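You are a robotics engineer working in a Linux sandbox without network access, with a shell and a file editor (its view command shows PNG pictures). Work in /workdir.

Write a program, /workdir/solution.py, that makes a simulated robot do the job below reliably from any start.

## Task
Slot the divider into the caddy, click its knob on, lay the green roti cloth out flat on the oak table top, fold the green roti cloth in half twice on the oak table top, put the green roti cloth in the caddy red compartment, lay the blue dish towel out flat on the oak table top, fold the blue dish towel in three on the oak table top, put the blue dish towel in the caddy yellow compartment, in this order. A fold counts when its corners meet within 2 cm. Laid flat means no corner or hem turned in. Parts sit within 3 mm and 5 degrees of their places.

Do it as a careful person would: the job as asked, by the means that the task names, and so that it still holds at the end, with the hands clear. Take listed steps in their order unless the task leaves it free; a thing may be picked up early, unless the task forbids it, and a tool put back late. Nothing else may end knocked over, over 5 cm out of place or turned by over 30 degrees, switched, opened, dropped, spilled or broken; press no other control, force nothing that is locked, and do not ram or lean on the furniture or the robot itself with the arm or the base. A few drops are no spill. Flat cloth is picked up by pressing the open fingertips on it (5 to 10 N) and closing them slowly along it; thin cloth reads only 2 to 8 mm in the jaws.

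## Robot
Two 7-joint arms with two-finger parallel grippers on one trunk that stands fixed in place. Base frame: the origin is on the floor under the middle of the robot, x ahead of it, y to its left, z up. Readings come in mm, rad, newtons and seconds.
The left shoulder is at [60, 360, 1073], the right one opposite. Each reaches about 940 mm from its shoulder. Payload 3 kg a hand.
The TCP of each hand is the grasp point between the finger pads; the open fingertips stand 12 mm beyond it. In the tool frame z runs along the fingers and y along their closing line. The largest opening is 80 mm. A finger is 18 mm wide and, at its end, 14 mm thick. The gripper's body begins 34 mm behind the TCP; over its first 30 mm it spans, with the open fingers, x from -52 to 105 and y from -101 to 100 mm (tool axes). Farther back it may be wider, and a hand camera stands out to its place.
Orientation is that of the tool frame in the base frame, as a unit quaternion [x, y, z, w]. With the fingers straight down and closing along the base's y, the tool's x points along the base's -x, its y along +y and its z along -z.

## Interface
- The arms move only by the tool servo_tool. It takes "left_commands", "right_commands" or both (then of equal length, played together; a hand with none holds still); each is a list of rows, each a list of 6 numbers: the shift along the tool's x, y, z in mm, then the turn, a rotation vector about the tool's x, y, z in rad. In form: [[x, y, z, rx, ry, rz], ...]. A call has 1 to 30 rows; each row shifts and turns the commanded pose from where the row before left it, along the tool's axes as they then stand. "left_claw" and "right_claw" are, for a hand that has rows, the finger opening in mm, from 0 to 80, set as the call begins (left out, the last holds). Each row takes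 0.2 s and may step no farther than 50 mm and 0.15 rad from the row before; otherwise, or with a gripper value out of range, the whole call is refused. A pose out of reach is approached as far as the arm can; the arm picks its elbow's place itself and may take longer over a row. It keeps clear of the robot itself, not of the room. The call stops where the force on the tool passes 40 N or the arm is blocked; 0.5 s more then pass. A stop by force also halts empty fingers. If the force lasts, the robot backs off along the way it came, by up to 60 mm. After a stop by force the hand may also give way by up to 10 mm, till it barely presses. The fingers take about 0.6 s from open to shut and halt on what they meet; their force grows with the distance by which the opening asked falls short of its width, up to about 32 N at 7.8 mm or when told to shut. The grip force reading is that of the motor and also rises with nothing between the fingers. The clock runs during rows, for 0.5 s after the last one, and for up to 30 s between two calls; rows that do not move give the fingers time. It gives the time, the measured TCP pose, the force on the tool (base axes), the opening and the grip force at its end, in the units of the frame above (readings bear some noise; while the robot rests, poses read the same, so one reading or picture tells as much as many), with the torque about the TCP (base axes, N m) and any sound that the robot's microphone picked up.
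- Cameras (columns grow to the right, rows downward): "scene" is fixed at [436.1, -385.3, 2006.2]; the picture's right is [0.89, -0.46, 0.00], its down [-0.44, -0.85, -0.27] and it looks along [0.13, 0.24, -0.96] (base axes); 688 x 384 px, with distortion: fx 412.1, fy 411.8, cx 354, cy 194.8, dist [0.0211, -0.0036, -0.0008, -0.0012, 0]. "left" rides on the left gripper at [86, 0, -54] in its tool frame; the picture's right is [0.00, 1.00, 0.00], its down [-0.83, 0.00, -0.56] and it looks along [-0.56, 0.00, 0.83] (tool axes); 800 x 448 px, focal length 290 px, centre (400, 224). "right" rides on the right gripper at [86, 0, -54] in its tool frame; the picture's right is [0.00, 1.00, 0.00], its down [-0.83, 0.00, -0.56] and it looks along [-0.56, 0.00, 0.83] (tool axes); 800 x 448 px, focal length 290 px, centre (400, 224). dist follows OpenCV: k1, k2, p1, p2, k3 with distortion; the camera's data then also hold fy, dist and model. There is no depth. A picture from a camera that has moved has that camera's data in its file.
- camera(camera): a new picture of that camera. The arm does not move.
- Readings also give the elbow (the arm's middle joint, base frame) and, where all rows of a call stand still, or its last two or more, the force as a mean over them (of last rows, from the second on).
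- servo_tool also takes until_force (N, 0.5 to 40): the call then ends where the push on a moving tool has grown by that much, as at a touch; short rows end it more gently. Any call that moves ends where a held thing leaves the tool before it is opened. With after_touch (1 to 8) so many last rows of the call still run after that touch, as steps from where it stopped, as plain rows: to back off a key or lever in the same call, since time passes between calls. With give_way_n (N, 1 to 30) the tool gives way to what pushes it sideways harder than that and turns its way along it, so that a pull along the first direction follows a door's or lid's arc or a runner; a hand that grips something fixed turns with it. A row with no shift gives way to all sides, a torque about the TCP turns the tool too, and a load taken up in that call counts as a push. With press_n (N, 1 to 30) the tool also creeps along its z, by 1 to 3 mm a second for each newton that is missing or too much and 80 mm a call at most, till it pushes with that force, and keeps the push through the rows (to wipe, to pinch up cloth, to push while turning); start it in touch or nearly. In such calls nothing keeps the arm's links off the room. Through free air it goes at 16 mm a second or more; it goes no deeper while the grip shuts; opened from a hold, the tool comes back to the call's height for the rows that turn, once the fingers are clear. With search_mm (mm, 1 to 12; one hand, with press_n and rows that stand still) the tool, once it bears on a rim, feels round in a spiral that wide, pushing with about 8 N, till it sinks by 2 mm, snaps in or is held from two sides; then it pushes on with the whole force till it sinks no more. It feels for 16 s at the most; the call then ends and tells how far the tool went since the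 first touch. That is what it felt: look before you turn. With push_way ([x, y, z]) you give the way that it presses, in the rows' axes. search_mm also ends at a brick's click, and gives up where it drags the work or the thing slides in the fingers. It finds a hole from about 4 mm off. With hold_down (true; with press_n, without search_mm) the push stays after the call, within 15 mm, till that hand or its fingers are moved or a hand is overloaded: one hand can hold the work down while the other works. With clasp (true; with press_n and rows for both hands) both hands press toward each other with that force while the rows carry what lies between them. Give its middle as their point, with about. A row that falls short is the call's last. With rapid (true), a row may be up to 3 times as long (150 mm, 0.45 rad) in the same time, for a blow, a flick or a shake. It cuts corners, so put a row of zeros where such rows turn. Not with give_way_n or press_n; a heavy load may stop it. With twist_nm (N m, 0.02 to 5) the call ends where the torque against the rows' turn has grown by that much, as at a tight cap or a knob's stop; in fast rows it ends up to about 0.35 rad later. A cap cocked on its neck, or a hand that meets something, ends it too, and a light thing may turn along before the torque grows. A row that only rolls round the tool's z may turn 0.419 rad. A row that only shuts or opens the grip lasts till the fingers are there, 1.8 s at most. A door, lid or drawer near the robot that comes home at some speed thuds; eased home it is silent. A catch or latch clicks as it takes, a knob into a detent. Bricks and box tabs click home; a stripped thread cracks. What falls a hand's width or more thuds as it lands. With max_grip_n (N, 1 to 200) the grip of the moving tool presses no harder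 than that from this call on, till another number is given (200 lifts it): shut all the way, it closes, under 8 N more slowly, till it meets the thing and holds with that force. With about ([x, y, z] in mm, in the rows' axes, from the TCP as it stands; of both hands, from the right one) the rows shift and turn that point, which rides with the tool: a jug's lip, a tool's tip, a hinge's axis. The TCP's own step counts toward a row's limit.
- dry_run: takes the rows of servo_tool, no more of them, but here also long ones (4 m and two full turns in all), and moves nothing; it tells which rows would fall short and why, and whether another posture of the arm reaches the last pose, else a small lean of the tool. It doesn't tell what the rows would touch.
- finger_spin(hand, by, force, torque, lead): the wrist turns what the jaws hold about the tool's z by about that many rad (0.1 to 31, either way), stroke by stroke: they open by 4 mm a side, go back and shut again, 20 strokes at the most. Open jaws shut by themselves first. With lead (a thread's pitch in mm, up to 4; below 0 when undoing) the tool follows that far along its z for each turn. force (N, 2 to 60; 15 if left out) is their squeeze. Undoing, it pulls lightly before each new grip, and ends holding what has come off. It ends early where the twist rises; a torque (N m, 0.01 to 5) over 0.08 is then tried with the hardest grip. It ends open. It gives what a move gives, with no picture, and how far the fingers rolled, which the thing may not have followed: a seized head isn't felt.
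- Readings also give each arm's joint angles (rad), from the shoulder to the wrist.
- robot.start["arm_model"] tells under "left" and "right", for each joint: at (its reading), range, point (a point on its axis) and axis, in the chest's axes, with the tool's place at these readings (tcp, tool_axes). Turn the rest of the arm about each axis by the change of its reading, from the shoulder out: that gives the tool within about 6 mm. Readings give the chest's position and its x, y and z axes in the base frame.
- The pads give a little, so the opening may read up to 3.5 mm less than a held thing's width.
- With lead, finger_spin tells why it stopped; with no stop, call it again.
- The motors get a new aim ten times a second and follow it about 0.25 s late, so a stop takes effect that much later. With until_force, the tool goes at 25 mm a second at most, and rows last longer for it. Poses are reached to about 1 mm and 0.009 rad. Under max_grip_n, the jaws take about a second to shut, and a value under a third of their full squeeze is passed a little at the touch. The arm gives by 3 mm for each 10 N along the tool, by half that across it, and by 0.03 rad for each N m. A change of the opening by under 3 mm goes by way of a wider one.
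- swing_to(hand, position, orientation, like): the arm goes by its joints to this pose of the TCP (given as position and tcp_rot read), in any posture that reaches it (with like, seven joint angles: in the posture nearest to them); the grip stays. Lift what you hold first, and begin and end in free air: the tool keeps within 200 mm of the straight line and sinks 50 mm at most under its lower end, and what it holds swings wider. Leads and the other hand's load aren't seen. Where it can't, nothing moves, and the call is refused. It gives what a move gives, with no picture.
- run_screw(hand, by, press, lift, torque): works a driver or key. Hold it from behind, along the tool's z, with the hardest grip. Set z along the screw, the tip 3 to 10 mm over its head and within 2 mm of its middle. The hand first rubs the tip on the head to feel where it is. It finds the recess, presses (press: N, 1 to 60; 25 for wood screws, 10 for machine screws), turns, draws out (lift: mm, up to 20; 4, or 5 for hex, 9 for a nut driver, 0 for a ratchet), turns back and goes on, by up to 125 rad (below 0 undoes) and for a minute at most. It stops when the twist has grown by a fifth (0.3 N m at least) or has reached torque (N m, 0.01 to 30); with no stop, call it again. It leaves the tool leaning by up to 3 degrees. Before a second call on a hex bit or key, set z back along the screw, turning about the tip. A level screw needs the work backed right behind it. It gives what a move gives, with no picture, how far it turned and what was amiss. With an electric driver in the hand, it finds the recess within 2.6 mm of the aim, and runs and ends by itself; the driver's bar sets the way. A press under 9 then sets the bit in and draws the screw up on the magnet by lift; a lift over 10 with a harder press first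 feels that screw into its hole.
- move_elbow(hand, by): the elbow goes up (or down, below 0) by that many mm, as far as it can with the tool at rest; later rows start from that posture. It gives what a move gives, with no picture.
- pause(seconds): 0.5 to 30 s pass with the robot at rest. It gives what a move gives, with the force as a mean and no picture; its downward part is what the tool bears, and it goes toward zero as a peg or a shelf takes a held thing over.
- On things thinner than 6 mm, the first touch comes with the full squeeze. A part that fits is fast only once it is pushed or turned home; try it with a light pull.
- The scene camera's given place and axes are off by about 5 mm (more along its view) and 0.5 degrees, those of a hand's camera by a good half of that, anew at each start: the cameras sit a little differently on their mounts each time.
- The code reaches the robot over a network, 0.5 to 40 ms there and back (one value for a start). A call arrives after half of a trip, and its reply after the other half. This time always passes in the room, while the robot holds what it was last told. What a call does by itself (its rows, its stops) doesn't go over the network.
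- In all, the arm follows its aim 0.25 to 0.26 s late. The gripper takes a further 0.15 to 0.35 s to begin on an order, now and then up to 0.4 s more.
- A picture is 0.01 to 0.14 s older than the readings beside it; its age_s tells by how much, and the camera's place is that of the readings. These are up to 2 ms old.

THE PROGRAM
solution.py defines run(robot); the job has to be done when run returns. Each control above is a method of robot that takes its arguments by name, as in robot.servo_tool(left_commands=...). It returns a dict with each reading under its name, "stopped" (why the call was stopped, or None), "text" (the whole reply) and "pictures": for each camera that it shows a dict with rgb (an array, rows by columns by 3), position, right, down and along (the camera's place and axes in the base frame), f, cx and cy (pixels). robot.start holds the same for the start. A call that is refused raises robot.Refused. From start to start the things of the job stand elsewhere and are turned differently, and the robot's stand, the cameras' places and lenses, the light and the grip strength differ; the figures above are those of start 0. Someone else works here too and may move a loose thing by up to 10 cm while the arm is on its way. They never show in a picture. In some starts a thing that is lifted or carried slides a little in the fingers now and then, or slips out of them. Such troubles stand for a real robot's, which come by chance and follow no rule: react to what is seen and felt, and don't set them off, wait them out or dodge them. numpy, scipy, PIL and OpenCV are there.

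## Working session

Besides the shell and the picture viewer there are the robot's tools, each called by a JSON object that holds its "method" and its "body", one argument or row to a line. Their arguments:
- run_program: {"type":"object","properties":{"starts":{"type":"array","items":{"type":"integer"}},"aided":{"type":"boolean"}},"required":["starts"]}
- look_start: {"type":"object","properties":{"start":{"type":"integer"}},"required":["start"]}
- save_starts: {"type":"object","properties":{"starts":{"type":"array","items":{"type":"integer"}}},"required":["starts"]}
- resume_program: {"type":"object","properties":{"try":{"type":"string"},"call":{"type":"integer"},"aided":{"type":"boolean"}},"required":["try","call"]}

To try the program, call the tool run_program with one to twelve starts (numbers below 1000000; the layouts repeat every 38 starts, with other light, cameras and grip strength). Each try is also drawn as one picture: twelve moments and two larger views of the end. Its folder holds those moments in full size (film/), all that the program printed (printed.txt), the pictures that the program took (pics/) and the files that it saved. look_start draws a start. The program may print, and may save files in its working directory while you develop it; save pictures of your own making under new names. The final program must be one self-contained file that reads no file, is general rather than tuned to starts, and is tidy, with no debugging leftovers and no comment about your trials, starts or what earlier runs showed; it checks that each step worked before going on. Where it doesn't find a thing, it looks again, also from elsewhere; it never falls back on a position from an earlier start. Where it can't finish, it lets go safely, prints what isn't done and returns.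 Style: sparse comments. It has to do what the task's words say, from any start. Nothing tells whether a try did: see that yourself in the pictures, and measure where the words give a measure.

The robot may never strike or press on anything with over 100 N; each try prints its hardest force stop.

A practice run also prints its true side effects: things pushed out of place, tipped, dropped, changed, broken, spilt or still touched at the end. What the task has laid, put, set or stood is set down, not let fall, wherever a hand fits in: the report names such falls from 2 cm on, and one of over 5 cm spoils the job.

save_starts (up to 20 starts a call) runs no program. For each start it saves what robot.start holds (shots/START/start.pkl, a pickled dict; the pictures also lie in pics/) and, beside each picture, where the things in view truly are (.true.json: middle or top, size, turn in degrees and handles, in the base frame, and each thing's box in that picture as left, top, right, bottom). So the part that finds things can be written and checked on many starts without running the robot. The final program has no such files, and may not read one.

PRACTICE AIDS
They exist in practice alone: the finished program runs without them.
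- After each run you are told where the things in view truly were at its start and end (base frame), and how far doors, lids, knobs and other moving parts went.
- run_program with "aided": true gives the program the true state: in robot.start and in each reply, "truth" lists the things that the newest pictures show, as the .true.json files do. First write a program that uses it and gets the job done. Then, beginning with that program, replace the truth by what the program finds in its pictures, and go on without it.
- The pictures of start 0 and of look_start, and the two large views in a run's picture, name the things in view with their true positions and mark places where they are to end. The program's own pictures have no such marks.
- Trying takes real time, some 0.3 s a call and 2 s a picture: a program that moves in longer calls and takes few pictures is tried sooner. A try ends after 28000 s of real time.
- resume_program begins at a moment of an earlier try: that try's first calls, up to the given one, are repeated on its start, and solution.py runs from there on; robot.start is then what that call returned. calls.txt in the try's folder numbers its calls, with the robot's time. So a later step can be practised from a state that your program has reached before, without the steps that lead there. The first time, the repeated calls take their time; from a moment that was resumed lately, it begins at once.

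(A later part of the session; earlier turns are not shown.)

View /workdir/view/a.png

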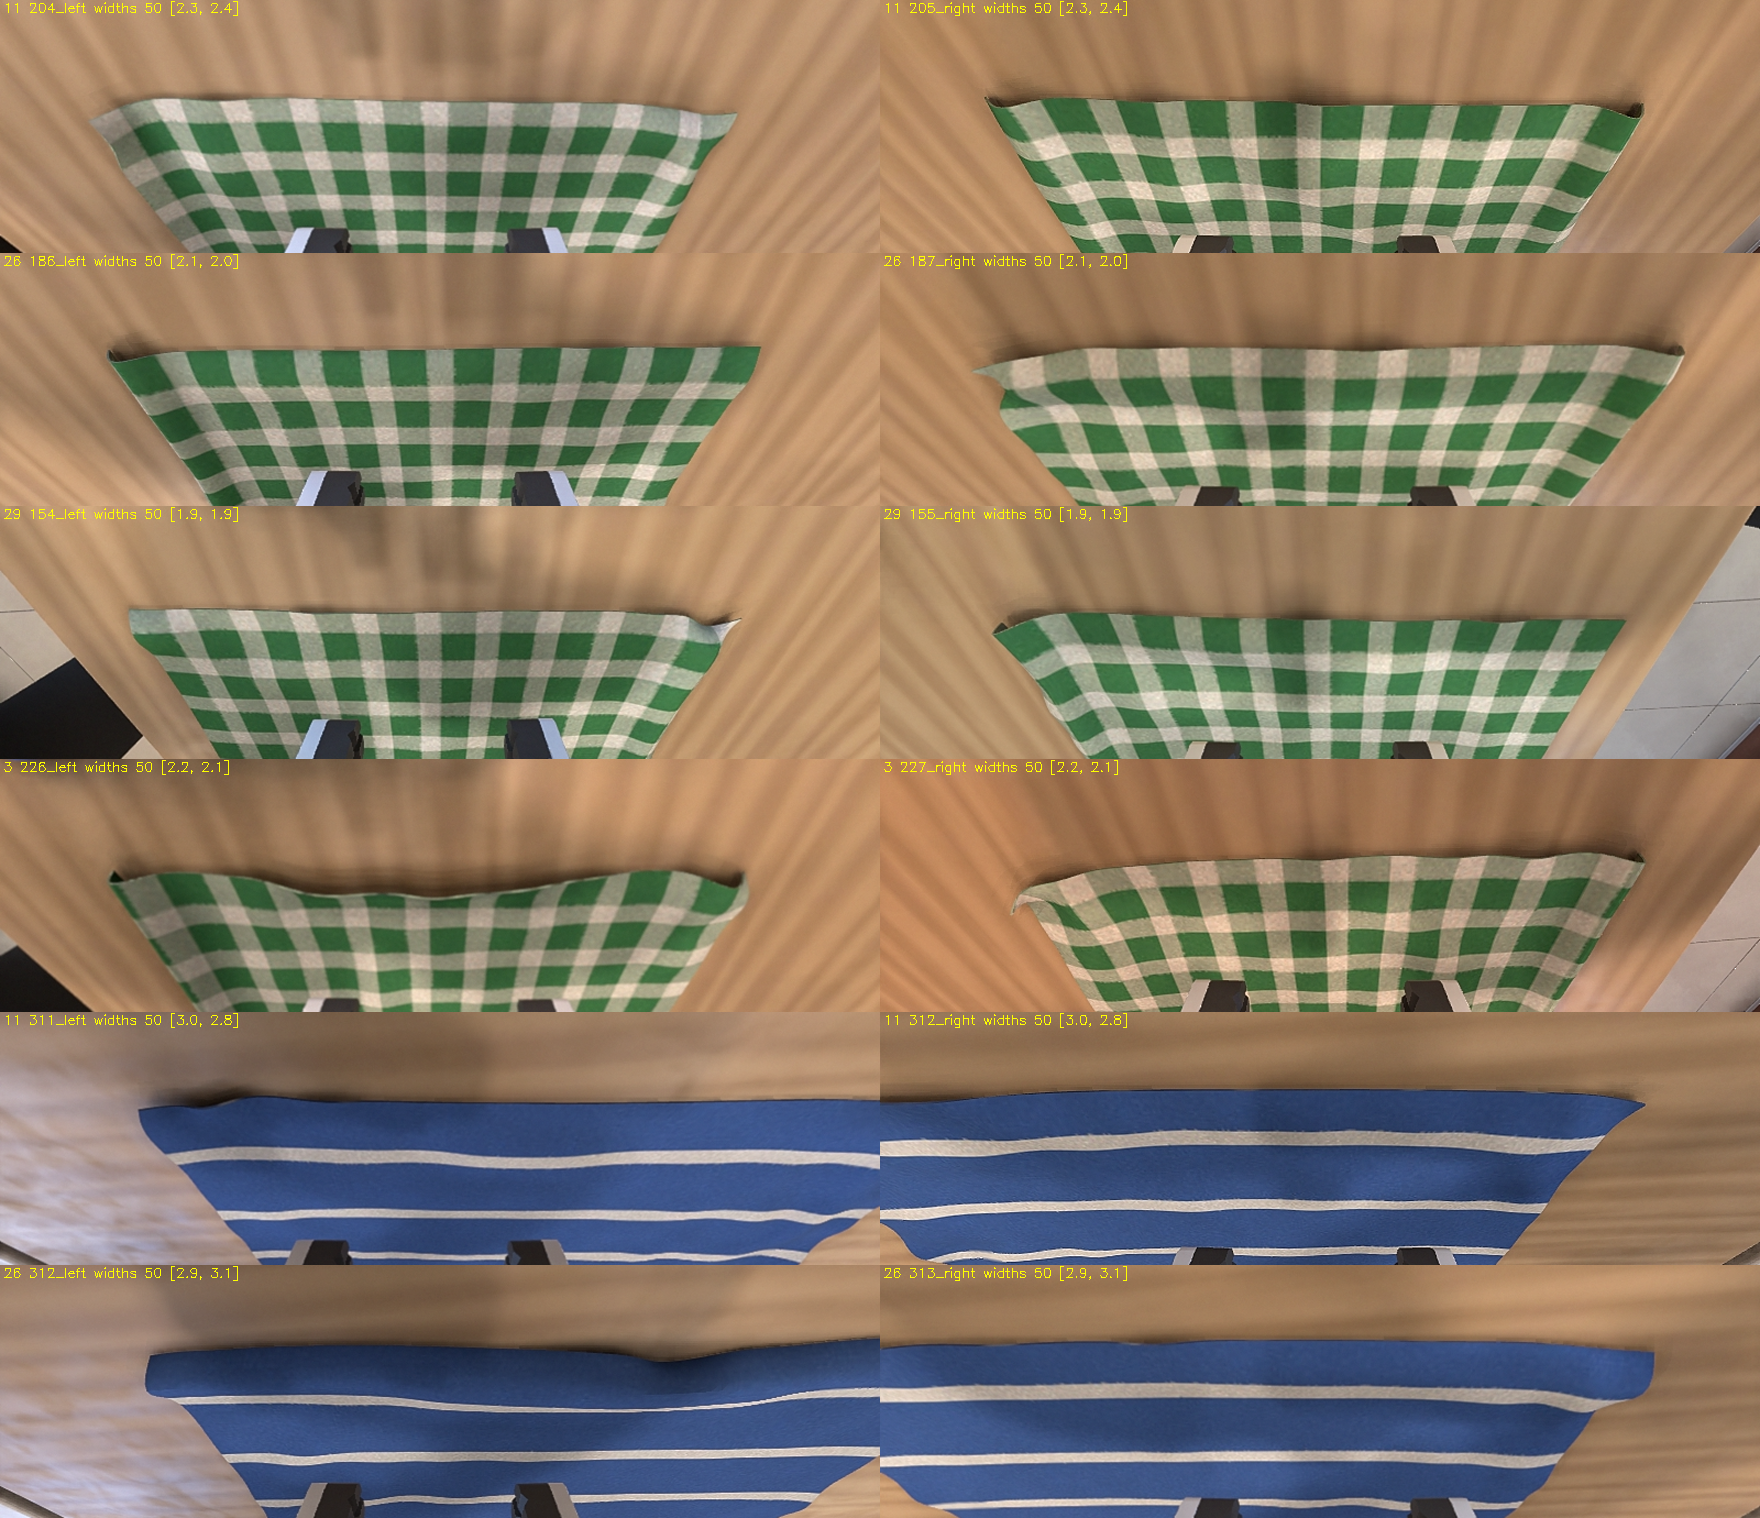

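```bash
cd /workdir && wc -l dev/*.py solution.py
```

```text
    18 dev/after.py
    11 dev/crop.py
    49 dev/mock.py
    26 dev/mock2.py
    17 dev/mos.py
   272 dev/old_p3_v1.py
   313 dev/old_p3_v2.py
   268 dev/p0_core.py
   102 dev/p1_sheet.py
   197 dev/p1_solid.py
   296 dev/p2_rigid.py
   335 dev/p3_cloth.py
   136 dev/p4_fold.py
    12 dev/seq.py
    16 dev/summ.py
    23 dev/t_col.py
    25 dev/t_lib.py
     9 dev/t_quad.py
    18 dev/x1.py
    38 dev/x10.py
   139 dev/x11.py
    15 dev/x12.py
    52 dev/x13.py
    49 dev/x2.py
    70 dev/x3.py
   222 dev/x4.py
   130 dev/x5.py
    44 dev/x6.py
    94 dev/x7.py
   174 dev/x8.py
   228 dev/x9.py
    89 dev/x_base.py
    40 dev/x_dbg.py
     8 dev/x_id.py
    52 dev/x_ops.py
   125 dev/x_sheet.py
  1428 solution.py
  5140 total
```

```bash
cd /workdir && cat dev/p0_core.py dev/p1_sheet.py
```

```text
import itertools
import math

import cv2
import numpy as np
from scipy import ndimage, optimize
from scipy.spatial.transform import Rotation as Rot

HANDS = ('left', 'right')
OTHER = {'left': 'right', 'right': 'left'}
SIDE = {'left': 1, 'right': -1}
UP = np.array([0.0, 0.0, 1.0])
DOWN = np.diag([-1.0, 1.0, -1.0])
CAMERA_AT = np.array([86.0, 0.0, -54.0])
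TIP = 12.0
TOP = 730.0
STRETCH = 708.0


class Trouble(Exception):
    pass


def vec(*a):
    return np.array(a, float)


def at(p, z):
    return vec(p[0], p[1], z)


def norm(v):
    return float(np.linalg.norm(v))


def unit(v):
    return np.asarray(v, float) / (norm(v) + 1e-12)


def heading(v):
    return math.atan2(v[1], v[0])


def way(a):
    return vec(math.cos(a), math.sin(a))


def perp(v):
    return vec(-v[1], v[0])


def wrap(a, period=2 * math.pi):
    return (a + period / 2) % period - period / 2


def turn(axis, angle):
    return Rot.from_rotvec(unit(axis) * angle).as_matrix()


def tool(yaw=0.0, lean=0.0, toward=None):
    """Fingers down, camera looking toward yaw; the fingers then lean to that heading or to `toward`."""
    t = yaw if toward is None else toward
    return turn(vec(math.sin(t), -math.cos(t), 0), lean) @ turn(UP, yaw) @ DOWN


def yaw_of(R):
    M = R @ DOWN
    return math.atan2(M[1, 0] - M[0, 1], M[0, 0] + M[1, 1])


def disc(r):
    return cv2.getStructuringElement(cv2.MORPH_ELLIPSE, (2 * int(r) + 1,) * 2)


def morph(mask, op, r):
    return cv2.morphologyEx(mask.astype(np.uint8), op, disc(r)) > 0


def blur(img, sigma):
    return cv2.GaussianBlur(img.astype(np.float32), (0, 0), sigma)


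class View:
    """A hand camera's picture, with the camera's pose corrected by its mount error."""

    def __init__(self, pic, tcp, width, mount):
        self.rgb = pic['rgb']
        self.f, self.centre = pic['f'], vec(pic['cx'], pic['cy']) - 0.5
        self.told = np.array(pic['position'], float), np.array([pic['right'], pic['down'], pic['along']], float).T
        self.tcp, self.width = tcp, width
        self.remount(mount)

    def remount(self, mount):
        p, A = self.told
        self.origin, self.axes = p + A @ mount[:3], A @ Rot.from_rotvec(mount[3:6]).as_matrix()

    def project(self, P):
        c = (np.asarray(P, float) - self.origin) @ self.axes
        return np.where(c[..., 2:] > 5, self.centre + self.f * c[..., :2] / np.maximum(c[..., 2:], 5), -1e4)

    def ray(self, uv):
        q = (np.asarray(uv, float) - self.centre) / self.f
        return np.concatenate([q, np.ones_like(q[..., :1])], -1) @ self.axes.T

    def hit(self, uv, z):
        d = self.ray(uv)
        return self.origin + d * (z - self.origin[2]) / np.minimum(d[..., 2:], -1e-3)

    def clear(self, uv):
        """Pixels inside the picture that the fingers do not cover."""
        h, w = self.rgb.shape[:2]
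        u, v = uv[..., 0], uv[..., 1]
        side = np.abs(u - self.centre[0])
        free = (v < 290) | (side < 1.35 * self.width - 18) | (side > 1.5 * self.width + 62 + 0.9 * (v - 290))
        return free & (u > 1) & (u < w - 2) & (v > 1) & (v < h - 2)

    def plan(self, lo, hi, z, cell=1.0):
        """The picture laid on the level z: columns run along x from lo, rows along y."""
        X, Y = np.meshgrid(np.arange(lo[0], hi[0], cell), np.arange(lo[1], hi[1], cell))
        uv = self.project(np.dstack([X, Y, np.full_like(X, z)])).astype(np.float32)
        return cv2.remap(self.rgb, uv, None, cv2.INTER_LINEAR), self.clear(uv)


class Arms:
    def __init__(self, robot):
        self.robot = robot
        self.read = robot.start
        self.aim = {h: self.pose(h) for h in HANDS}
        self.mount = {h: np.zeros(6) for h in HANDS}
        chest = np.array(robot.start['chest position'], float)
        self.shoulder = {h: chest + robot.start['arm_model'][h]['point'][0] for h in HANDS}

    def pose(self, h):
        return np.array(self.read[h + '_position'], float), Rot.from_quat(self.read[h + '_tcp_rot']).as_matrix()

    def width(self, h):
        return self.read[h + '_width']

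    def force(self, h):
        return np.array(self.read.get(h + '_mean force', self.read[h + '_ft_force']), float)

    def wrist(self, h, p, R):
        back = p - 207 * R[:, 2]
        out = back - self.shoulder[h]
        return back - 88 * unit(out - R[:, 2] * (out @ R[:, 2]))

    def spare(self, h, p, R):
        """How much reach is left at this pose."""
        d = norm(self.wrist(h, p, R) - self.shoulder[h])
        return min(STRETCH - d, d - 235)

    def roll(self, h, p, R):
        """The last joint's turn away from the middle of its range."""
        return wrap(yaw_of(R) - heading(p - self.shoulder[h]) + SIDE[h] * 0.785)

    def radius(self, h, p):
        return norm(p[:2] - self.shoulder[h][:2])

    def line(self, h, a, b, step=48.0, rows=1):
        (p, R), (q, S) = a, b
        swing = wrap(heading(q - self.shoulder[h]) - heading(p - self.shoulder[h]))
        spin = self.roll(h, q, S) - self.roll(h, p, R) + swing
        leans = [Rot.from_matrix(M @ (turn(UP, yaw_of(M)) @ DOWN).T).as_rotvec() for M in (R, S)]
        n = max(rows, math.ceil(max(norm(q - p) / step, math.hypot(spin, norm(leans[1] - leans[0])) / 0.135)))
        return [(p + (q - p) * t, Rot.from_rotvec(leans[0] * (1 - t) + leans[1] * t).as_matrix()
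                 @ turn(UP, yaw_of(R) + spin * t) @ DOWN) for t in np.arange(1, n + 1) / n]

    def route(self, stops, step=48.0):
        """Row-by-row poses through stops, each a dict of hand: pose; the hands keep pace."""
        now = {h: self.aim[h] for stop in stops for h in stop}
        paths = {h: [] for h in now}
        for stop in filter(None, stops):
            goal = {**now, **stop}
            n = max(len(self.line(h, now[h], goal[h], step)) for h in now)
            for h in now:
                paths[h] += self.line(h, now[h], goal[h], step, n)
            now = goal
        return paths

    def rows(self, h, path):
        out = []
        for (p, R), (q, S) in zip([self.aim[h]] + path, path):
            out.append([float(v) for v in np.r_[R.T @ (q - p), Rot.from_matrix(R.T @ S).as_rotvec()]])
        return out

    def play(self, paths, claw=None, **options):
        """Run the paths; True if they were run to their end."""
        for k in range(0, len(next(iter(paths.values()))), 30):
            args = dict(options)
            for h, path in paths.items():
                args[h + '_commands'] = self.rows(h, path[k:k + 30])
                opening = claw.get(h) if isinstance(claw, dict) else claw
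                if opening is not None and k == 0:
                    args[h + '_claw'] = float(opening)
            self.read = self.robot.servo_tool(**args)
            done = not self.read['stopped'] and 'out of reach' not in self.read['text']
            for h, path in paths.items():
                exact = done and 'press_n' not in options
                p, R = path[k:k + 30][-1]
                q, S = self.pose(h)
                self.aim[h] = (p if exact else q), (R if exact or Rot.from_matrix(R.T @ S).magnitude() < 0.025 else S)
            if not done:
                say(self, 'ended')  #dbg
                return False
        return True

    def move(self, *stops, step=48.0, **options):
        if not self.play(self.route(stops, step), **options):
            raise Trouble(self.read['stopped'] or 'a pose was out of reach')

    def feel(self, stop, newtons, step=10.0):
        """Move toward stop until something pushes back; True if it did."""
        return not self.play(self.route([stop], step), until_force=newtons) and bool(self.read['stopped'])

    def corrected(self, h, pose):
        """The pose to ask for so that the hand, with its present error, gets to this one."""
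        (p, R), (q, S) = self.aim[h], self.pose(h)
        return pose[0] + p - q, R @ S.T @ pose[1]

    def steer(self, h, pose, newtons):
        return self.feel({h: self.corrected(h, pose)}, newtons, 5.0)

    def can(self, *stops):
        paths = self.route(stops, 120.0)
        every = -(-len(next(iter(paths.values()))) // 30)
        args = {h + '_commands': self.rows(h, path[::-every][::-1]) for h, path in paths.items()}
        text = self.robot.dry_run(**args)['text']
        if 'fall short' in text: log('dry', text[:300])  #dbg
        return 'fall short' not in text

    def rise(self, height=125):
        return {h: (at(p, max(TOP + height, p[2])), R) for h, (p, R) in self.aim.items()}

    def shifted(self, hands, by):
        return {h: (self.aim[h][0] + by, self.aim[h][1]) for h in hands}

    def hold(self, hands, rows=1, **options):
        return self.play({h: [self.aim[h]] * rows for h in hands}, **options)

    def stretched(self, h, p, R, most=0.35):
        """The pose, leaning outward as far as the reach calls for."""
        axis = np.cross(p - self.shoulder[h], UP)
        for lean in np.arange(0, most + 0.01, 0.025):
            S = turn(axis, lean) @ R
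            if self.spare(h, p, S) > 6:
                break
        return p, S

    def nearer(self, h, p, R):
        """The pose, drawn toward the middle of the hand's reach as far as need be."""
        home = self.shoulder[h] + vec(500, 0, 0)
        while self.spare(h, p, R) < 12 and norm((home - p)[:2]) > 20:
            p = p + at(10 * unit((home - p)[:2]), 0)
        return p, R

    def untwist(self, h, p, R):
        """Swing to a pose in the plain elbow-up posture."""
        like = [-SIDE[h] * heading(p - self.shoulder[h]), 0.1, 0.0, 2.1, 0.0, 0.95, SIDE[h] * self.roll(h, p, R) - 0.785]
        self.read = self.robot.swing_to(hand=h, position=p.tolist(), orientation=Rot.from_matrix(R).as_quat().tolist(), like=like)
        self.aim[h] = self.pose(h)
        say(self, 'untwist')  #dbg

    def look(self, h):
        reply = self.robot.camera(camera=h)
        self.truth = reply.get('truth')  #dbg
        view = View(reply['pictures'][h], self.pose(h), self.width(h), self.mount[h])
        keep(view, h)  #dbg
        return view


class Corner:
    """A tip of a cloth's outline; `square` tells how much it looks like a corner of the weave."""

    def __init__(self, sheet, k):
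        n = len(sheet.rim)
        sides = [(k + d * np.arange(8, 30)) % n for d in (-1, 1)]
        self.k, self.point = k, sheet.rim[k]
        self.ways = [d * unit(sheet.along[s].mean(0)) for d, s in zip((-1, 1), sides)]
        angle = math.acos(np.clip(-self.ways[0] @ self.ways[1], -1, 1))
        skew = np.mean([sheet.skew[s].mean() for s in sides])
        blunt = max(0.0, angle - sheet.bend[k])
        self.square = math.exp(-((angle - math.pi / 2) / 0.45) ** 2 - (skew / 0.28) ** 2 - (blunt / 0.4) ** 2)
        self.inward = unit(sheet.rim[(k + 20) % n] + sheet.rim[k - 20] - 2 * self.point)


class Sheet:
    """The outline of a cloth on the table, counterclockwise in steps of 1 mm, with its hems and corners."""

    def __init__(self, view, colour, lo, hi, z, fence=None):
        self.lo, self.colour = np.array(lo, float), colour
        self.img, seen = view.plan(lo, hi, z)
        warm, red, _ = against_oak(self.img, seen)
        dyes = {'green': (red < -0.42) & (warm - red > -0.12), 'blue': (warm < -0.85) & (warm - red < -0.35)}
        dyes = {k: morph(m & seen, cv2.MORPH_OPEN, 1) for k, m in dyes.items()}
        gap = {k: ndimage.distance_transform_edt(~m) if m.any() else np.full(m.shape, 999.0) for k, m in dyes.items()}
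        mask = seen & (warm < -0.2) & (gap[colour] < 24) & (gap[colour] <= np.minimum(*gap.values()))
        if fence is not None:
            mask &= cv2.fillConvexPoly(np.zeros(mask.shape, np.uint8), np.int32(fence - self.lo), 1) > 0
        mask = ndimage.binary_fill_holes(morph(morph(mask, cv2.MORPH_CLOSE, 2), cv2.MORPH_OPEN, 2))
        labels, n = ndimage.label(mask)
        self.mask = labels == 1 + np.argmax(np.bincount(labels.ravel())[1:]) if n else mask
        self.area = int(self.mask.sum())
        if self.area < 1500:
            self.area = 0
            return
        self.whole = not (morph(self.mask, cv2.MORPH_DILATE, 3) & ~seen).any()
        self.middle = self.lo + ndimage.center_of_mass(self.mask)[::-1]
        self.ink = blur(red if colour == 'green' else warm, 1.0)
        self.trace()
        peak = np.abs(self.bend) >= ndimage.maximum_filter1d(np.abs(self.bend), 25, mode='wrap')
        self.kinks = np.flatnonzero(peak & (np.abs(self.bend) > 0.62))
        self.corners = [Corner(self, k) for k in self.kinks if self.bend[k] > 0.85]
        self.hems = self.find_hems()

    def sample(self, img, points):
        return ndimage.map_coordinates(img, np.moveaxis((points - self.lo)[..., ::-1], -1, 0), order=1)

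    def trace(self):
        c = max(cv2.findContours(self.mask.astype(np.uint8), cv2.RETR_EXTERNAL, cv2.CHAIN_APPROX_NONE)[0], key=len)[::-1, 0]
        c = ndimage.gaussian_filter1d(c.astype(float), 1.5, axis=0, mode='wrap')
        c = np.vstack([c, c[:1]])
        s = np.r_[0, np.cumsum(np.linalg.norm(np.diff(c, axis=0), axis=1))]
        c = self.rim = self.lo + np.stack([np.interp(np.arange(0, s[-1]), s, c[:, k]) for k in (0, 1)], 1)
        back, ahead = c - np.roll(c, 14, 0), np.roll(c, -14, 0) - c
        self.bend = wrap(np.arctan2(ahead[:, 1], ahead[:, 0]) - np.arctan2(back[:, 1], back[:, 0]))
        t = np.roll(c, -6, 0) - np.roll(c, 6, 0)
        self.along = t / (np.linalg.norm(t, axis=1, keepdims=True) + 1e-9)
        self.inward = np.stack([-self.along[:, 1], self.along[:, 0]], 1)
        g = cv2.Sobel(self.ink, cv2.CV_32F, 1, 0) + 1j * cv2.Sobel(self.ink, cv2.CV_32F, 0, 1)
        weave = np.abs(g) ** 2 * morph(self.mask, cv2.MORPH_ERODE, 5) * np.exp(4j * np.angle(g))
        re, im = (self.sample(blur(a, 8 if self.colour == 'green' else 12), c + 8 * self.inward) for a in (weave.real, weave.imag))
        self.skew = np.abs(wrap(np.arctan2(im, re) / 4 - np.arctan2(t[:, 1], t[:, 0]), math.pi / 2))
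        stripes = g ** 2 * morph(self.mask, cv2.MORPH_ERODE, 5)
        re, im = (self.sample(blur(a, 14), c + 14 * self.inward) for a in (stripes.real, stripes.imag))
        self.lengthwise = np.cos(np.arctan2(im, re) - 2 * np.arctan2(t[:, 1], t[:, 0])) < 0

    def find_hems(self):
        """Stretches of the outline that run with the weave, as first index and length."""
        n = len(self.rim)
        good = ndimage.median_filter(self.skew, 25, mode='wrap') < 0.24
        for c in self.corners:
            for d in (-1, 1):
                if good[(c.k + 14 * d) % n]:
                    good[(c.k + d * np.arange(15)) % n] = True
        good[self.kinks] = False
        first = int(np.argmin(good))
        labels, _ = ndimage.label(np.roll(good, -first))
        return [((s.start + first - 1) % n, s.stop - s.start + 1) for s, in ndimage.find_objects(labels) if s.stop - s.start > 50]

    def square_at(self, k):
        return max([c.square for c in self.corners if abs(wrap(c.k - k, len(self.rim))) < 8], default=0.0)

    def box(self):
        """The four corners of the least rectangle round the outline, counterclockwise from the near right one."""
        b = cv2.boxPoints(cv2.minAreaRect((self.rim - self.lo).astype(np.float32))) + self.lo
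        return np.array(sorted(b, key=lambda p: heading(p - b.mean(0))))

    def quad(self):
        """Corners where the outline's four sides would meet, and by how much each side falls in at most."""
        b = self.box()
        marks = [int(np.argmin(np.linalg.norm(self.rim - p, axis=1))) for p in b]
        sides = [self.rim[(i + np.arange((j - i) % len(self.rim) + 1)) % len(self.rim)] for i, j in zip(marks, np.roll(marks, -1))]
        if min(map(len, sides)) < 30:
            return b, np.full(4, 99.0)
        lines = [cv2.fitLine(np.float32(side[8:-8]), cv2.DIST_L1, 0, 0.01, 0.01).ravel() for side in sides]
        normals = [perp(l[:2]) * np.sign(perp(l[:2]) @ (self.middle - l[2:])) for l in lines]
        if min(abs(perp(normals[k - 1]) @ normals[k]) for k in range(4)) < 0.5:
            return b, np.full(4, 99.0)
        q = np.array([np.linalg.solve([normals[k - 1], normals[k]], [normals[k - 1] @ lines[k - 1][2:], normals[k] @ lines[k][2:]]) for k in range(4)])
        return q, np.array([((side - l[2:]) @ n).max() for side, l, n in zip(sides, lines, normals)])
```

```bash
cd /workdir && cat dev/p3_cloth.py
```

```text
SIZE = {'green': (290.0, 290.0), 'blue': (253.0, 382.0)}
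PACKET = {'green': (145.0, 145.0), 'blue': (127.0, 253.0)}
BAY = {'green': (WALL - HALF[1], SLOT - BOARD[1]), 'blue': (SLOT + BOARD[1], HALF[1] - WALL)}
INNER, OUTER = 385.0, 785.0
ASIDE = vec(500, 540, 980), tool(-0.9)


def sides_of(q):
    return np.linalg.norm(q - np.roll(q, -1, 0), axis=1)


def crease(q, side, share, inset):
    """Two points on the line that cuts this side of a quadrangle, and the opposite one, at that share."""
    q = np.roll(q, -side, 0)
    a, b = q[0] + share * (q[1] - q[0]), q[3] + share * (q[2] - q[3])
    inset = min(inset, (norm(b - a) - 116) / 2)
    return [a + inset * unit(b - a), b - inset * unit(b - a)]


def splay_for(angle, span):
    """How far two hands lean apart so that one arm clears the other."""
    return 0.17 * np.clip((abs(math.cos(angle)) - 0.35) / 0.3, 0, 1) * (span < 310)


def over(xy, height):
    return at(xy, TOP + TIP + height)


class Frame:
    """A place on the table for a cloth: u runs away from the robot, v to the left."""

    def __init__(self, centre, angle):
        self.centre, self.u = np.array(centre, float), way(angle)
        self.v = perp(self.u)

    def point(self, along, across):
        return self.centre + along * self.u + across * self.v


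class Linen:
    """Finding a cloth and laying it out flat."""

    def __init__(self, bench, colour):
        self.bench, self.arms, self.table, self.colour = bench, bench.arms, bench.table, colour
        self.edge, self.border = self.table[0] - TABLE[0] + 10, self.table[1] - 10
        if bench.holder:
            end = bench.holder[0] + 110 * lengthways(bench.holder)
            self.border = max(self.border, end[1] + 35 if end[0] < 830 else -math.inf)
        self.last = self.table + vec(-60, 290)
        self.trail = vec(0, 0)

    def recover(self):
        """Set down whatever is held, and bring both arms back to their plain posture."""
        a = self.arms
        held = [h for h in HANDS if 0.6 < a.width(h) < 15]
        if held:
            drop = min(a.aim[h][0][2] for h in held) - TOP - 35
            a.play(a.route([a.shifted(held, -UP * max(drop - 75, 0))], 30))
            a.feel(a.shifted(held, -UP * np.clip(drop, 1, 75)), 5)
        a.hold(HANDS, 2, claw=60)
        a.play(a.route([a.rise()]))
        for h in HANDS:
            a.untwist(h, *PARK[h])

    def look_down(self, h, xy, height):
        a = self.arms
        a.move(a.rise(), {h: a.nearer(h, *eye(at(xy - vec(15, 0), TOP + height), tool(0, -0.35))), OTHER[h]: PARK[OTHER[h]]}, claw=80)
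        return a.look(h)

    def survey(self, height=430):
        """The cloth's outline from above, from elsewhere if it is not wholly in sight."""
        xy, seen = self.last, []
        elsewhere = [self.table + p for p in ((-150, 300), (-150, -300), (100, 250), (100, -300))]
        while len(seen) < 3:
            view = self.look_down('left' if xy[1] > self.table[1] - 80 else 'right', xy, height + 40 * len(seen))
            lo, hi = np.maximum(self.table - TABLE + 10, xy - 420), np.minimum(self.table + TABLE - 10, xy + 420)
            s = Sheet(view, self.colour, lo, hi, TOP + 2)
            if s.area:
                seen.append(s)
                xy = s.middle
                if s.whole:
                    break
            elif elsewhere:
                xy = elsewhere.pop(0)
            else:
                raise Trouble('it is not in sight')
        self.last = s.middle
        return s

    def pinch(self, grips, opening, most=26.0):
        """Press the open fingertips on the cloth and close them; True if each hand has some of it."""
        a = self.arms
        above = lambda height: {h: (over(p, height), R) for h, (p, R) in grips.items()}
        a.move(a.rise(), above(110), above(60), claw=opening)
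        if getattr(self, 'peek', 0): [a.look(h) for h in grips]  #dbg
        a.move(above(40), above(24))
        a.feel(above(5), 5)
        for _ in range(3):
            a.hold(grips, 4, press_n=7)
            if all(a.force(h)[2] > 4 for h in grips):
                break
        say(a, 'press')  #dbg
        for _ in range(2):
            if a.hold(grips, 5 + (opening > 60), claw=0, press_n=7):
                break
        say(a, 'pinch')  #dbg
        log('widths', opening, [a.width(h) for h in grips])  #dbg
        if getattr(self, 'peek', 0): [a.look(h) for h in grips]; print([a.width(h) for h in grips], end=' ')  #dbg
        if all(0.6 < a.width(h) < most for h in grips):
            return True
        print('MISS', end=' ')  #dbg
        a.hold(grips, 4, claw=opening, press_n=3)
        return False

    def usable(self, h, p, R, opening=40):
        a, q = self.arms, over(p, 3)
        fingers = [vec(x, side * (opening / 2 + y), TIP) for x in (-9, 9) for y in (0, 14) for side in (-1, 1)] + [vec(0, y, TIP) for y in (-10, 0, 10)]
        return (a.spare(h, q, R) > 2 and a.radius(h, q) > 340 and abs(a.roll(h, q, R)) < 2.75 and p[0] > self.edge + 8
                and self.bench.room(q + np.vstack([HAND, fingers]) @ R.T + self.on_floor(p) * 6 * UP, hollow=True) > 1)

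    def on_floor(self, p):
        caddy = self.bench.caddy
        return (abs((at(p, 0) - caddy[0]) @ caddy[1])[:2] < HALF).all()

    def grip(self, h, p, yaw, splay=0.0):
        """A pose for a pinch at p, leaning about the closing line if reach or the caddy call for it."""
        for lean in (splay, 0, -0.15, 0.15, -0.3, 0.3, -0.45):
            if self.usable(h, p, tool(yaw, lean)):
                return p, tool(yaw, lean)

    def pair(self, points, ways):
        """Share two grips out between the hands; each camera looks along its way."""
        for hands in (HANDS, HANDS[::-1]):
            gap = (points[0] - points[1]) * SIDE[hands[0]]
            if gap[1] > -40 and norm(gap) > 130 + 60 * unit(gap)[0] ** 2:
                grips = {h: self.grip(h, p, heading(d), splay_for(heading(gap), norm(gap))) for h, p, d in zip(hands, points, ways)}
                if all(grips.values()):
                    return grips

    def options(self, s, inset):
        """Ways to lift the cloth by two points: score, grips, the way into the cloth, its length that way, kind."""
        n, (short, long) = len(s.rim), SIZE[s.colour]
        edge = lambda k: s.rim[k % n] + inset * s.inward[k % n]
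        sides = lambda k, m: (long, short) if s.lengthwise[(k + np.arange(m)) % n].mean() > 0.5 else (short, long)
        for k0, m in s.hems:
            i, j = (k0 + 17) % n, (k0 + m - 17) % n
            grips = self.pair([edge(i), edge(j)], [s.along[(i + 5) % n], -s.along[j - 5]])
            if grips:
                body, (full, hang) = perp(unit(s.rim[j] - s.rim[i])), sides(k0, m)
                share = min(m / full, 1.0)
                score = 230 + 370 * share + 150 * share * (s.square_at(k0) + s.square_at(k0 + m)) - 50 * body @ self.trail
                yield score, grips, body, hang, 'hem'
        for c in s.corners:
            for d in s.corners:
                u, gap = unit(d.point - c.point), norm(d.point - c.point)
                if c.square * d.square > 0.07 and c.ways[1] @ u > 0.8 and d.ways[0] @ u < -0.8:
                    full, hang = sides(c.k, (d.k - c.k) % n)
                    grips = -60 < gap - full < 15 and self.pair([edge(c.k + 17), edge(d.k - 17)], [c.ways[1], d.ways[0]])
                    if grips:
                        yield 330 + 500 * math.sqrt(c.square * d.square) - 50 * perp(u) @ self.trail, grips, perp(u), hang, 'hem'
        for k0, m in s.hems:
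            for end, d in ((k0, 1), (k0 + m, -1)):
                k = (end + d * min(m - 14, 110)) % n
                for c in s.corners:
                    p, q = edge(k), c.point + (inset + 8) * c.inward
                    reach = norm(c.point - s.rim[end % n])
                    grips = norm(q - p) > 200 and self.pair([p, q], [s.along[k] * np.sign(s.along[k] @ (q - p)), c.inward])
                    if grips:
                        body = perp(unit(q - p)) * np.sign(perp(q - p) @ s.inward[k])
                        yield 170 * s.square_at(end) + 100 * c.square + min(m, 124) + 0.5 * reach, grips, body, 0.45 * (short + long), 'skew'

    def place(self, length, width):
        """Where a cloth of this size lies best within reach of both hands."""
        def room(f):
            gaps = [f.point(-length / 2, -width / 2)[0] - self.edge - 5]
            for h in HANDS:
                for end in (-1, 1):
                    r = self.arms.radius(h, f.point(end * (length / 2 - 10), SIDE[h] * (width / 2 - 18)))
                    gaps += [r - INNER, OUTER - r]
            return min(gaps + [25]) - 20 * abs(heading(f.u) + 0.1) - abs(f.centre[0] - 590) / 50
        return max((Frame((x, self.border + (width * math.cos(t) + length * math.sin(t)) / 2), -t)
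                    for x in range(500, 720, 10) for t in np.arange(0, 0.6, 0.05)), key=room)

    def duo(self, centre, angle, span, height, tilt=0.0, splay=0.0):
        """Both hands on a line, the left one toward angle, their fingers tilted about it."""
        splay = max(splay, splay_for(angle, span))
        turned = lambda h, t: turn(at(way(angle), 0), t) @ tool(angle + math.pi * (h == 'left'), splay)
        return {h: self.arms.stretched(h, over(centre + SIDE[h] * span / 2 * way(angle), height), turned(h, t), 0.3)
                for h, t in zip(HANDS, np.broadcast_to(tilt, 2))}

    def sweep(self, span, stops, splay=0.0):
        """Poses for both hands through stops of centre, angle, height and tilt."""
        poses = []
        for now, stop in zip(stops, stops[1:]):
            n = int(abs(stop[1] - now[1]) / 0.13) + 1
            for t in np.arange(1, n + 1) / n:
                centre, angle, height, tilt = (x + (y - x) * t for x, y in zip(now, stop))
                poses.append(self.duo(centre, angle, span, height, tilt, splay))
        return poses

    def abreast(self, f, along, span, height, tilt=0.0):
        return self.duo(f.point(along, 0), heading(f.v), span, height, tilt, 0.15 * (span < 170))

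    def within(self, f, along, span, height):
        a = self.arms
        while abs(along) > 5 and any(a.spare(h, p, R) < 5 or a.radius(h, p) < INNER - 25 - height / 5 for h, (p, R) in self.abreast(f, along, span, height).items()):
            along -= 5 * np.sign(along)
        return along

    def spread(self, grips, body, length, misses):
        """Lift by two grips, pull taut, shake and lay down dragging, the same side up; None if out of reach."""
        a = self.arms
        gap = grips['left'][0] - grips['right'][0]
        span, hang, angle = norm(gap) - 10, length - 30, wrap(heading(gap) - 1.5) + 1.5
        ahead, top = -1 if perp(gap) @ body < 0 else 1, hang + 45
        f = self.place(length, max(span + 50, 257))
        middle = self.within(f, -ahead * 60, span + 150, top)
        centre = grips['right'][0] + gap / 2
        above = lambda height: {h: (over(p, height), R) for h, (p, R) in grips.items()}
        lift = [above(70)] + self.sweep(span, [(centre, angle, 70, 0), (centre, angle, 130, 0), (f.point(middle, 0), heading(f.v), top, 0)], 0.15 * (span < 170))
        if not a.can(above(110), above(0), *lift):
            return None
        if not self.pinch(grips, 40 + 8 * misses):
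            return False
        a.move(*lift, step=40)
        a.feel(self.abreast(f, middle, span + 150, top), 2.5)
        was = span  #dbg
        span = norm(a.pose('left')[0] - a.pose('right')[0]) - 5
        log('spread', ahead, was, span)  #dbg
        f = self.place(length, max(span + 40, 257))
        self.last = f.centre
        end = self.within(f, ahead * (length / 2 - 32), span, 0)
        start = self.within(f, end - ahead * (hang + 100), span, top)
        a.move(self.abreast(f, start, span, top))
        a.move(*[self.abreast(f, start + ahead * d, span, top) for d in (110, 0, 110, 0, 0, 0, 0, 0)], step=140, rapid=True)
        slope = min(abs(end - start), hang + 50) - 15
        a.move(self.abreast(f, start, span, hang + 10), self.abreast(f, start + ahead * slope, span, 38, -0.2 * ahead), self.abreast(f, end, span, 25, -0.5 * ahead), step=36)
        say(a, 'laid')  #dbg
        a.hold(HANDS, 2, claw=56)
        self.trail = -ahead * f.u
        return True

    def holds(self, s, misses):
        """Single grips on the cloth, the best first: its corners, other tips, then any part of it."""
        tips = s.corners + [Corner(s, k) for k in range(0, len(s.rim), 30) if s.bend[k] > 0.2]
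        tips.sort(key=lambda c: -c.square - norm(c.point - s.middle) / 150 - (c in s.corners))
        for c in tips[misses // 2:]:
            yield c.point + (22 + 8 * (misses % 2)) * c.inward, heading(-c.inward)
        depth = ndimage.distance_transform_edt(s.mask)[::14, ::14]
        for k in np.argsort(-depth.ravel())[misses:(depth > 8).sum()]:
            for yaw in (1.57, 0):
                yield s.lo + 14 * vec(*np.unravel_index(k, depth.shape))[::-1], yaw

    def trawl(self, s, start, end, misses=0):
        """Lift by one point and lay down dragging, that point first; the right hand fetches it from afar."""
        a = self.arms
        for h in HANDS if s.middle[1] > self.table[1] - 60 else ['right']:
            if h == 'right':
                start, end = vec(start[0], self.border - 20), vec(start[0], self.border + 170)
            ahead = heading(end - start)
            for p, yaw in self.holds(s, misses):
                flip = min((0, math.pi), key=lambda flip: max(abs(a.roll(h, at(q, 0), tool(y + flip))) for q, y in ((p, yaw), (start, ahead), (end, ahead))))
                grip = self.grip(h, p, yaw + flip)
                if grip:
                    break
            else:
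                continue
            draw(s, 'one', [p])  #dbg
            print('one' + h[0], end=' ')  #dbg
            a.move(a.rise(), {OTHER[h]: PARK['right'] if h == 'left' else ASIDE})
            if not self.pinch({h: grip}, 42):
                return False
            hang = math.hypot(*SIZE[s.colour]) - 40
            pose = lambda xy, height: {h: a.stretched(h, over(xy, height), tool(ahead + flip), 0.35 if height < 100 else 0.6)}
            lift = [pose((2 * p + s.middle) / 3, 200)] if h == 'left' else [a.rise(), pose(p, hang + 90)]
            a.move(*lift, pose(start, hang + (40 if h == 'left' else 90)), step=40)
            a.hold([h], 2)
            a.move(pose(start, hang), pose(end + 30 * unit(start - end), 22), pose(end, 10), step=40)
            say(a, 'laid')  #dbg
            a.hold([h], 2, claw=50)
            self.trail, self.last = vec(0, 0), (start + end) / 2
            return True
        raise Trouble('it is out of reach')

    def trawl_across(self, s, misses=0):
        x = max(self.edge + 130, 470)
        return self.trawl(s, vec(x, self.border - 60), vec(x, self.border + (330 if self.colour == 'green' else 390)), misses)

    def set_aside(self):
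        """Move the cloth to the table's left end if it lies where another is to be worked on."""
        for misses in range(4):
            s = self.survey()
            if not ((s.rim[:, 1] < self.border + 360) & (s.rim[:, 0] < 800)).any():
                return
            y = self.table[1] + TABLE[1] - 100
            self.trawl(s, vec(max(430, self.edge + 50), y), vec(830, y), misses)

    def is_flat(self, s):
        q, dents = s.quad()
        print('|', s.area // 1000, end=' ')  #dbg
        if s.area > 0.85 * np.prod(SIZE[s.colour]): print(*np.int32(sides_of(q)), 'd%d' % dents.max(), end=' ')  #dbg
        log('survey', s.colour, s.area, sides_of(q), dents, s.hems, [(int(c.k), round(c.square, 2)) for c in s.corners])  #dbg
        return dents.max() < 9 and (np.sort(sides_of(q)) > np.repeat(SIZE[s.colour], 2) - 9).all()

    def flatten(self, tries=24, heap=True):
        """Lift and lay the cloth again and again till all four hems and corners show; gives the corners."""
        full, best, stalls, misses = np.prod(SIZE[self.colour]), 0, 0, 0
        for _ in range(tries):
            try:
                s = self.survey()
                if self.is_flat(s):
                    draw(s, 'flat')  #dbg
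                    return s.quad()[0]
                stalls = 0 if s.area > 1.06 * best else stalls + (not misses)
                best, nearly = max(best, s.area), s.area > 0.82 * full
                across = lambda body: 200 * abs(body[0]) * (nearly and stalls % 3 == 2)
                options = sorted(self.options(s, 14 + 4 * misses), key=lambda o: across(o[2]) - o[0])
                if heap or not nearly and stalls > 1 or stalls > 6 or misses > 2:
                    options = [o for o in options if o[0] > 650 and heap and s.area > 0.55 * full]
                done = None
                for _, grips, body, length, kind in options[:5]:
                    done = self.spread(grips, body, length, misses)
                    if done is not None:
                        print(kind, end=' ')  #dbg
                        draw(s, kind, [p for p, R in grips.values()])  #dbg
                        break
                else:
                    done, best = self.trawl_across(s, misses), 0
                misses, heap = 0 if done else (misses + 1) % 6, heap and not done
            except Trouble as e:
                print('TROUBLE', e, end=' ')  #dbg
                self.recover()
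        raise Trouble('it would not lie flat')
```

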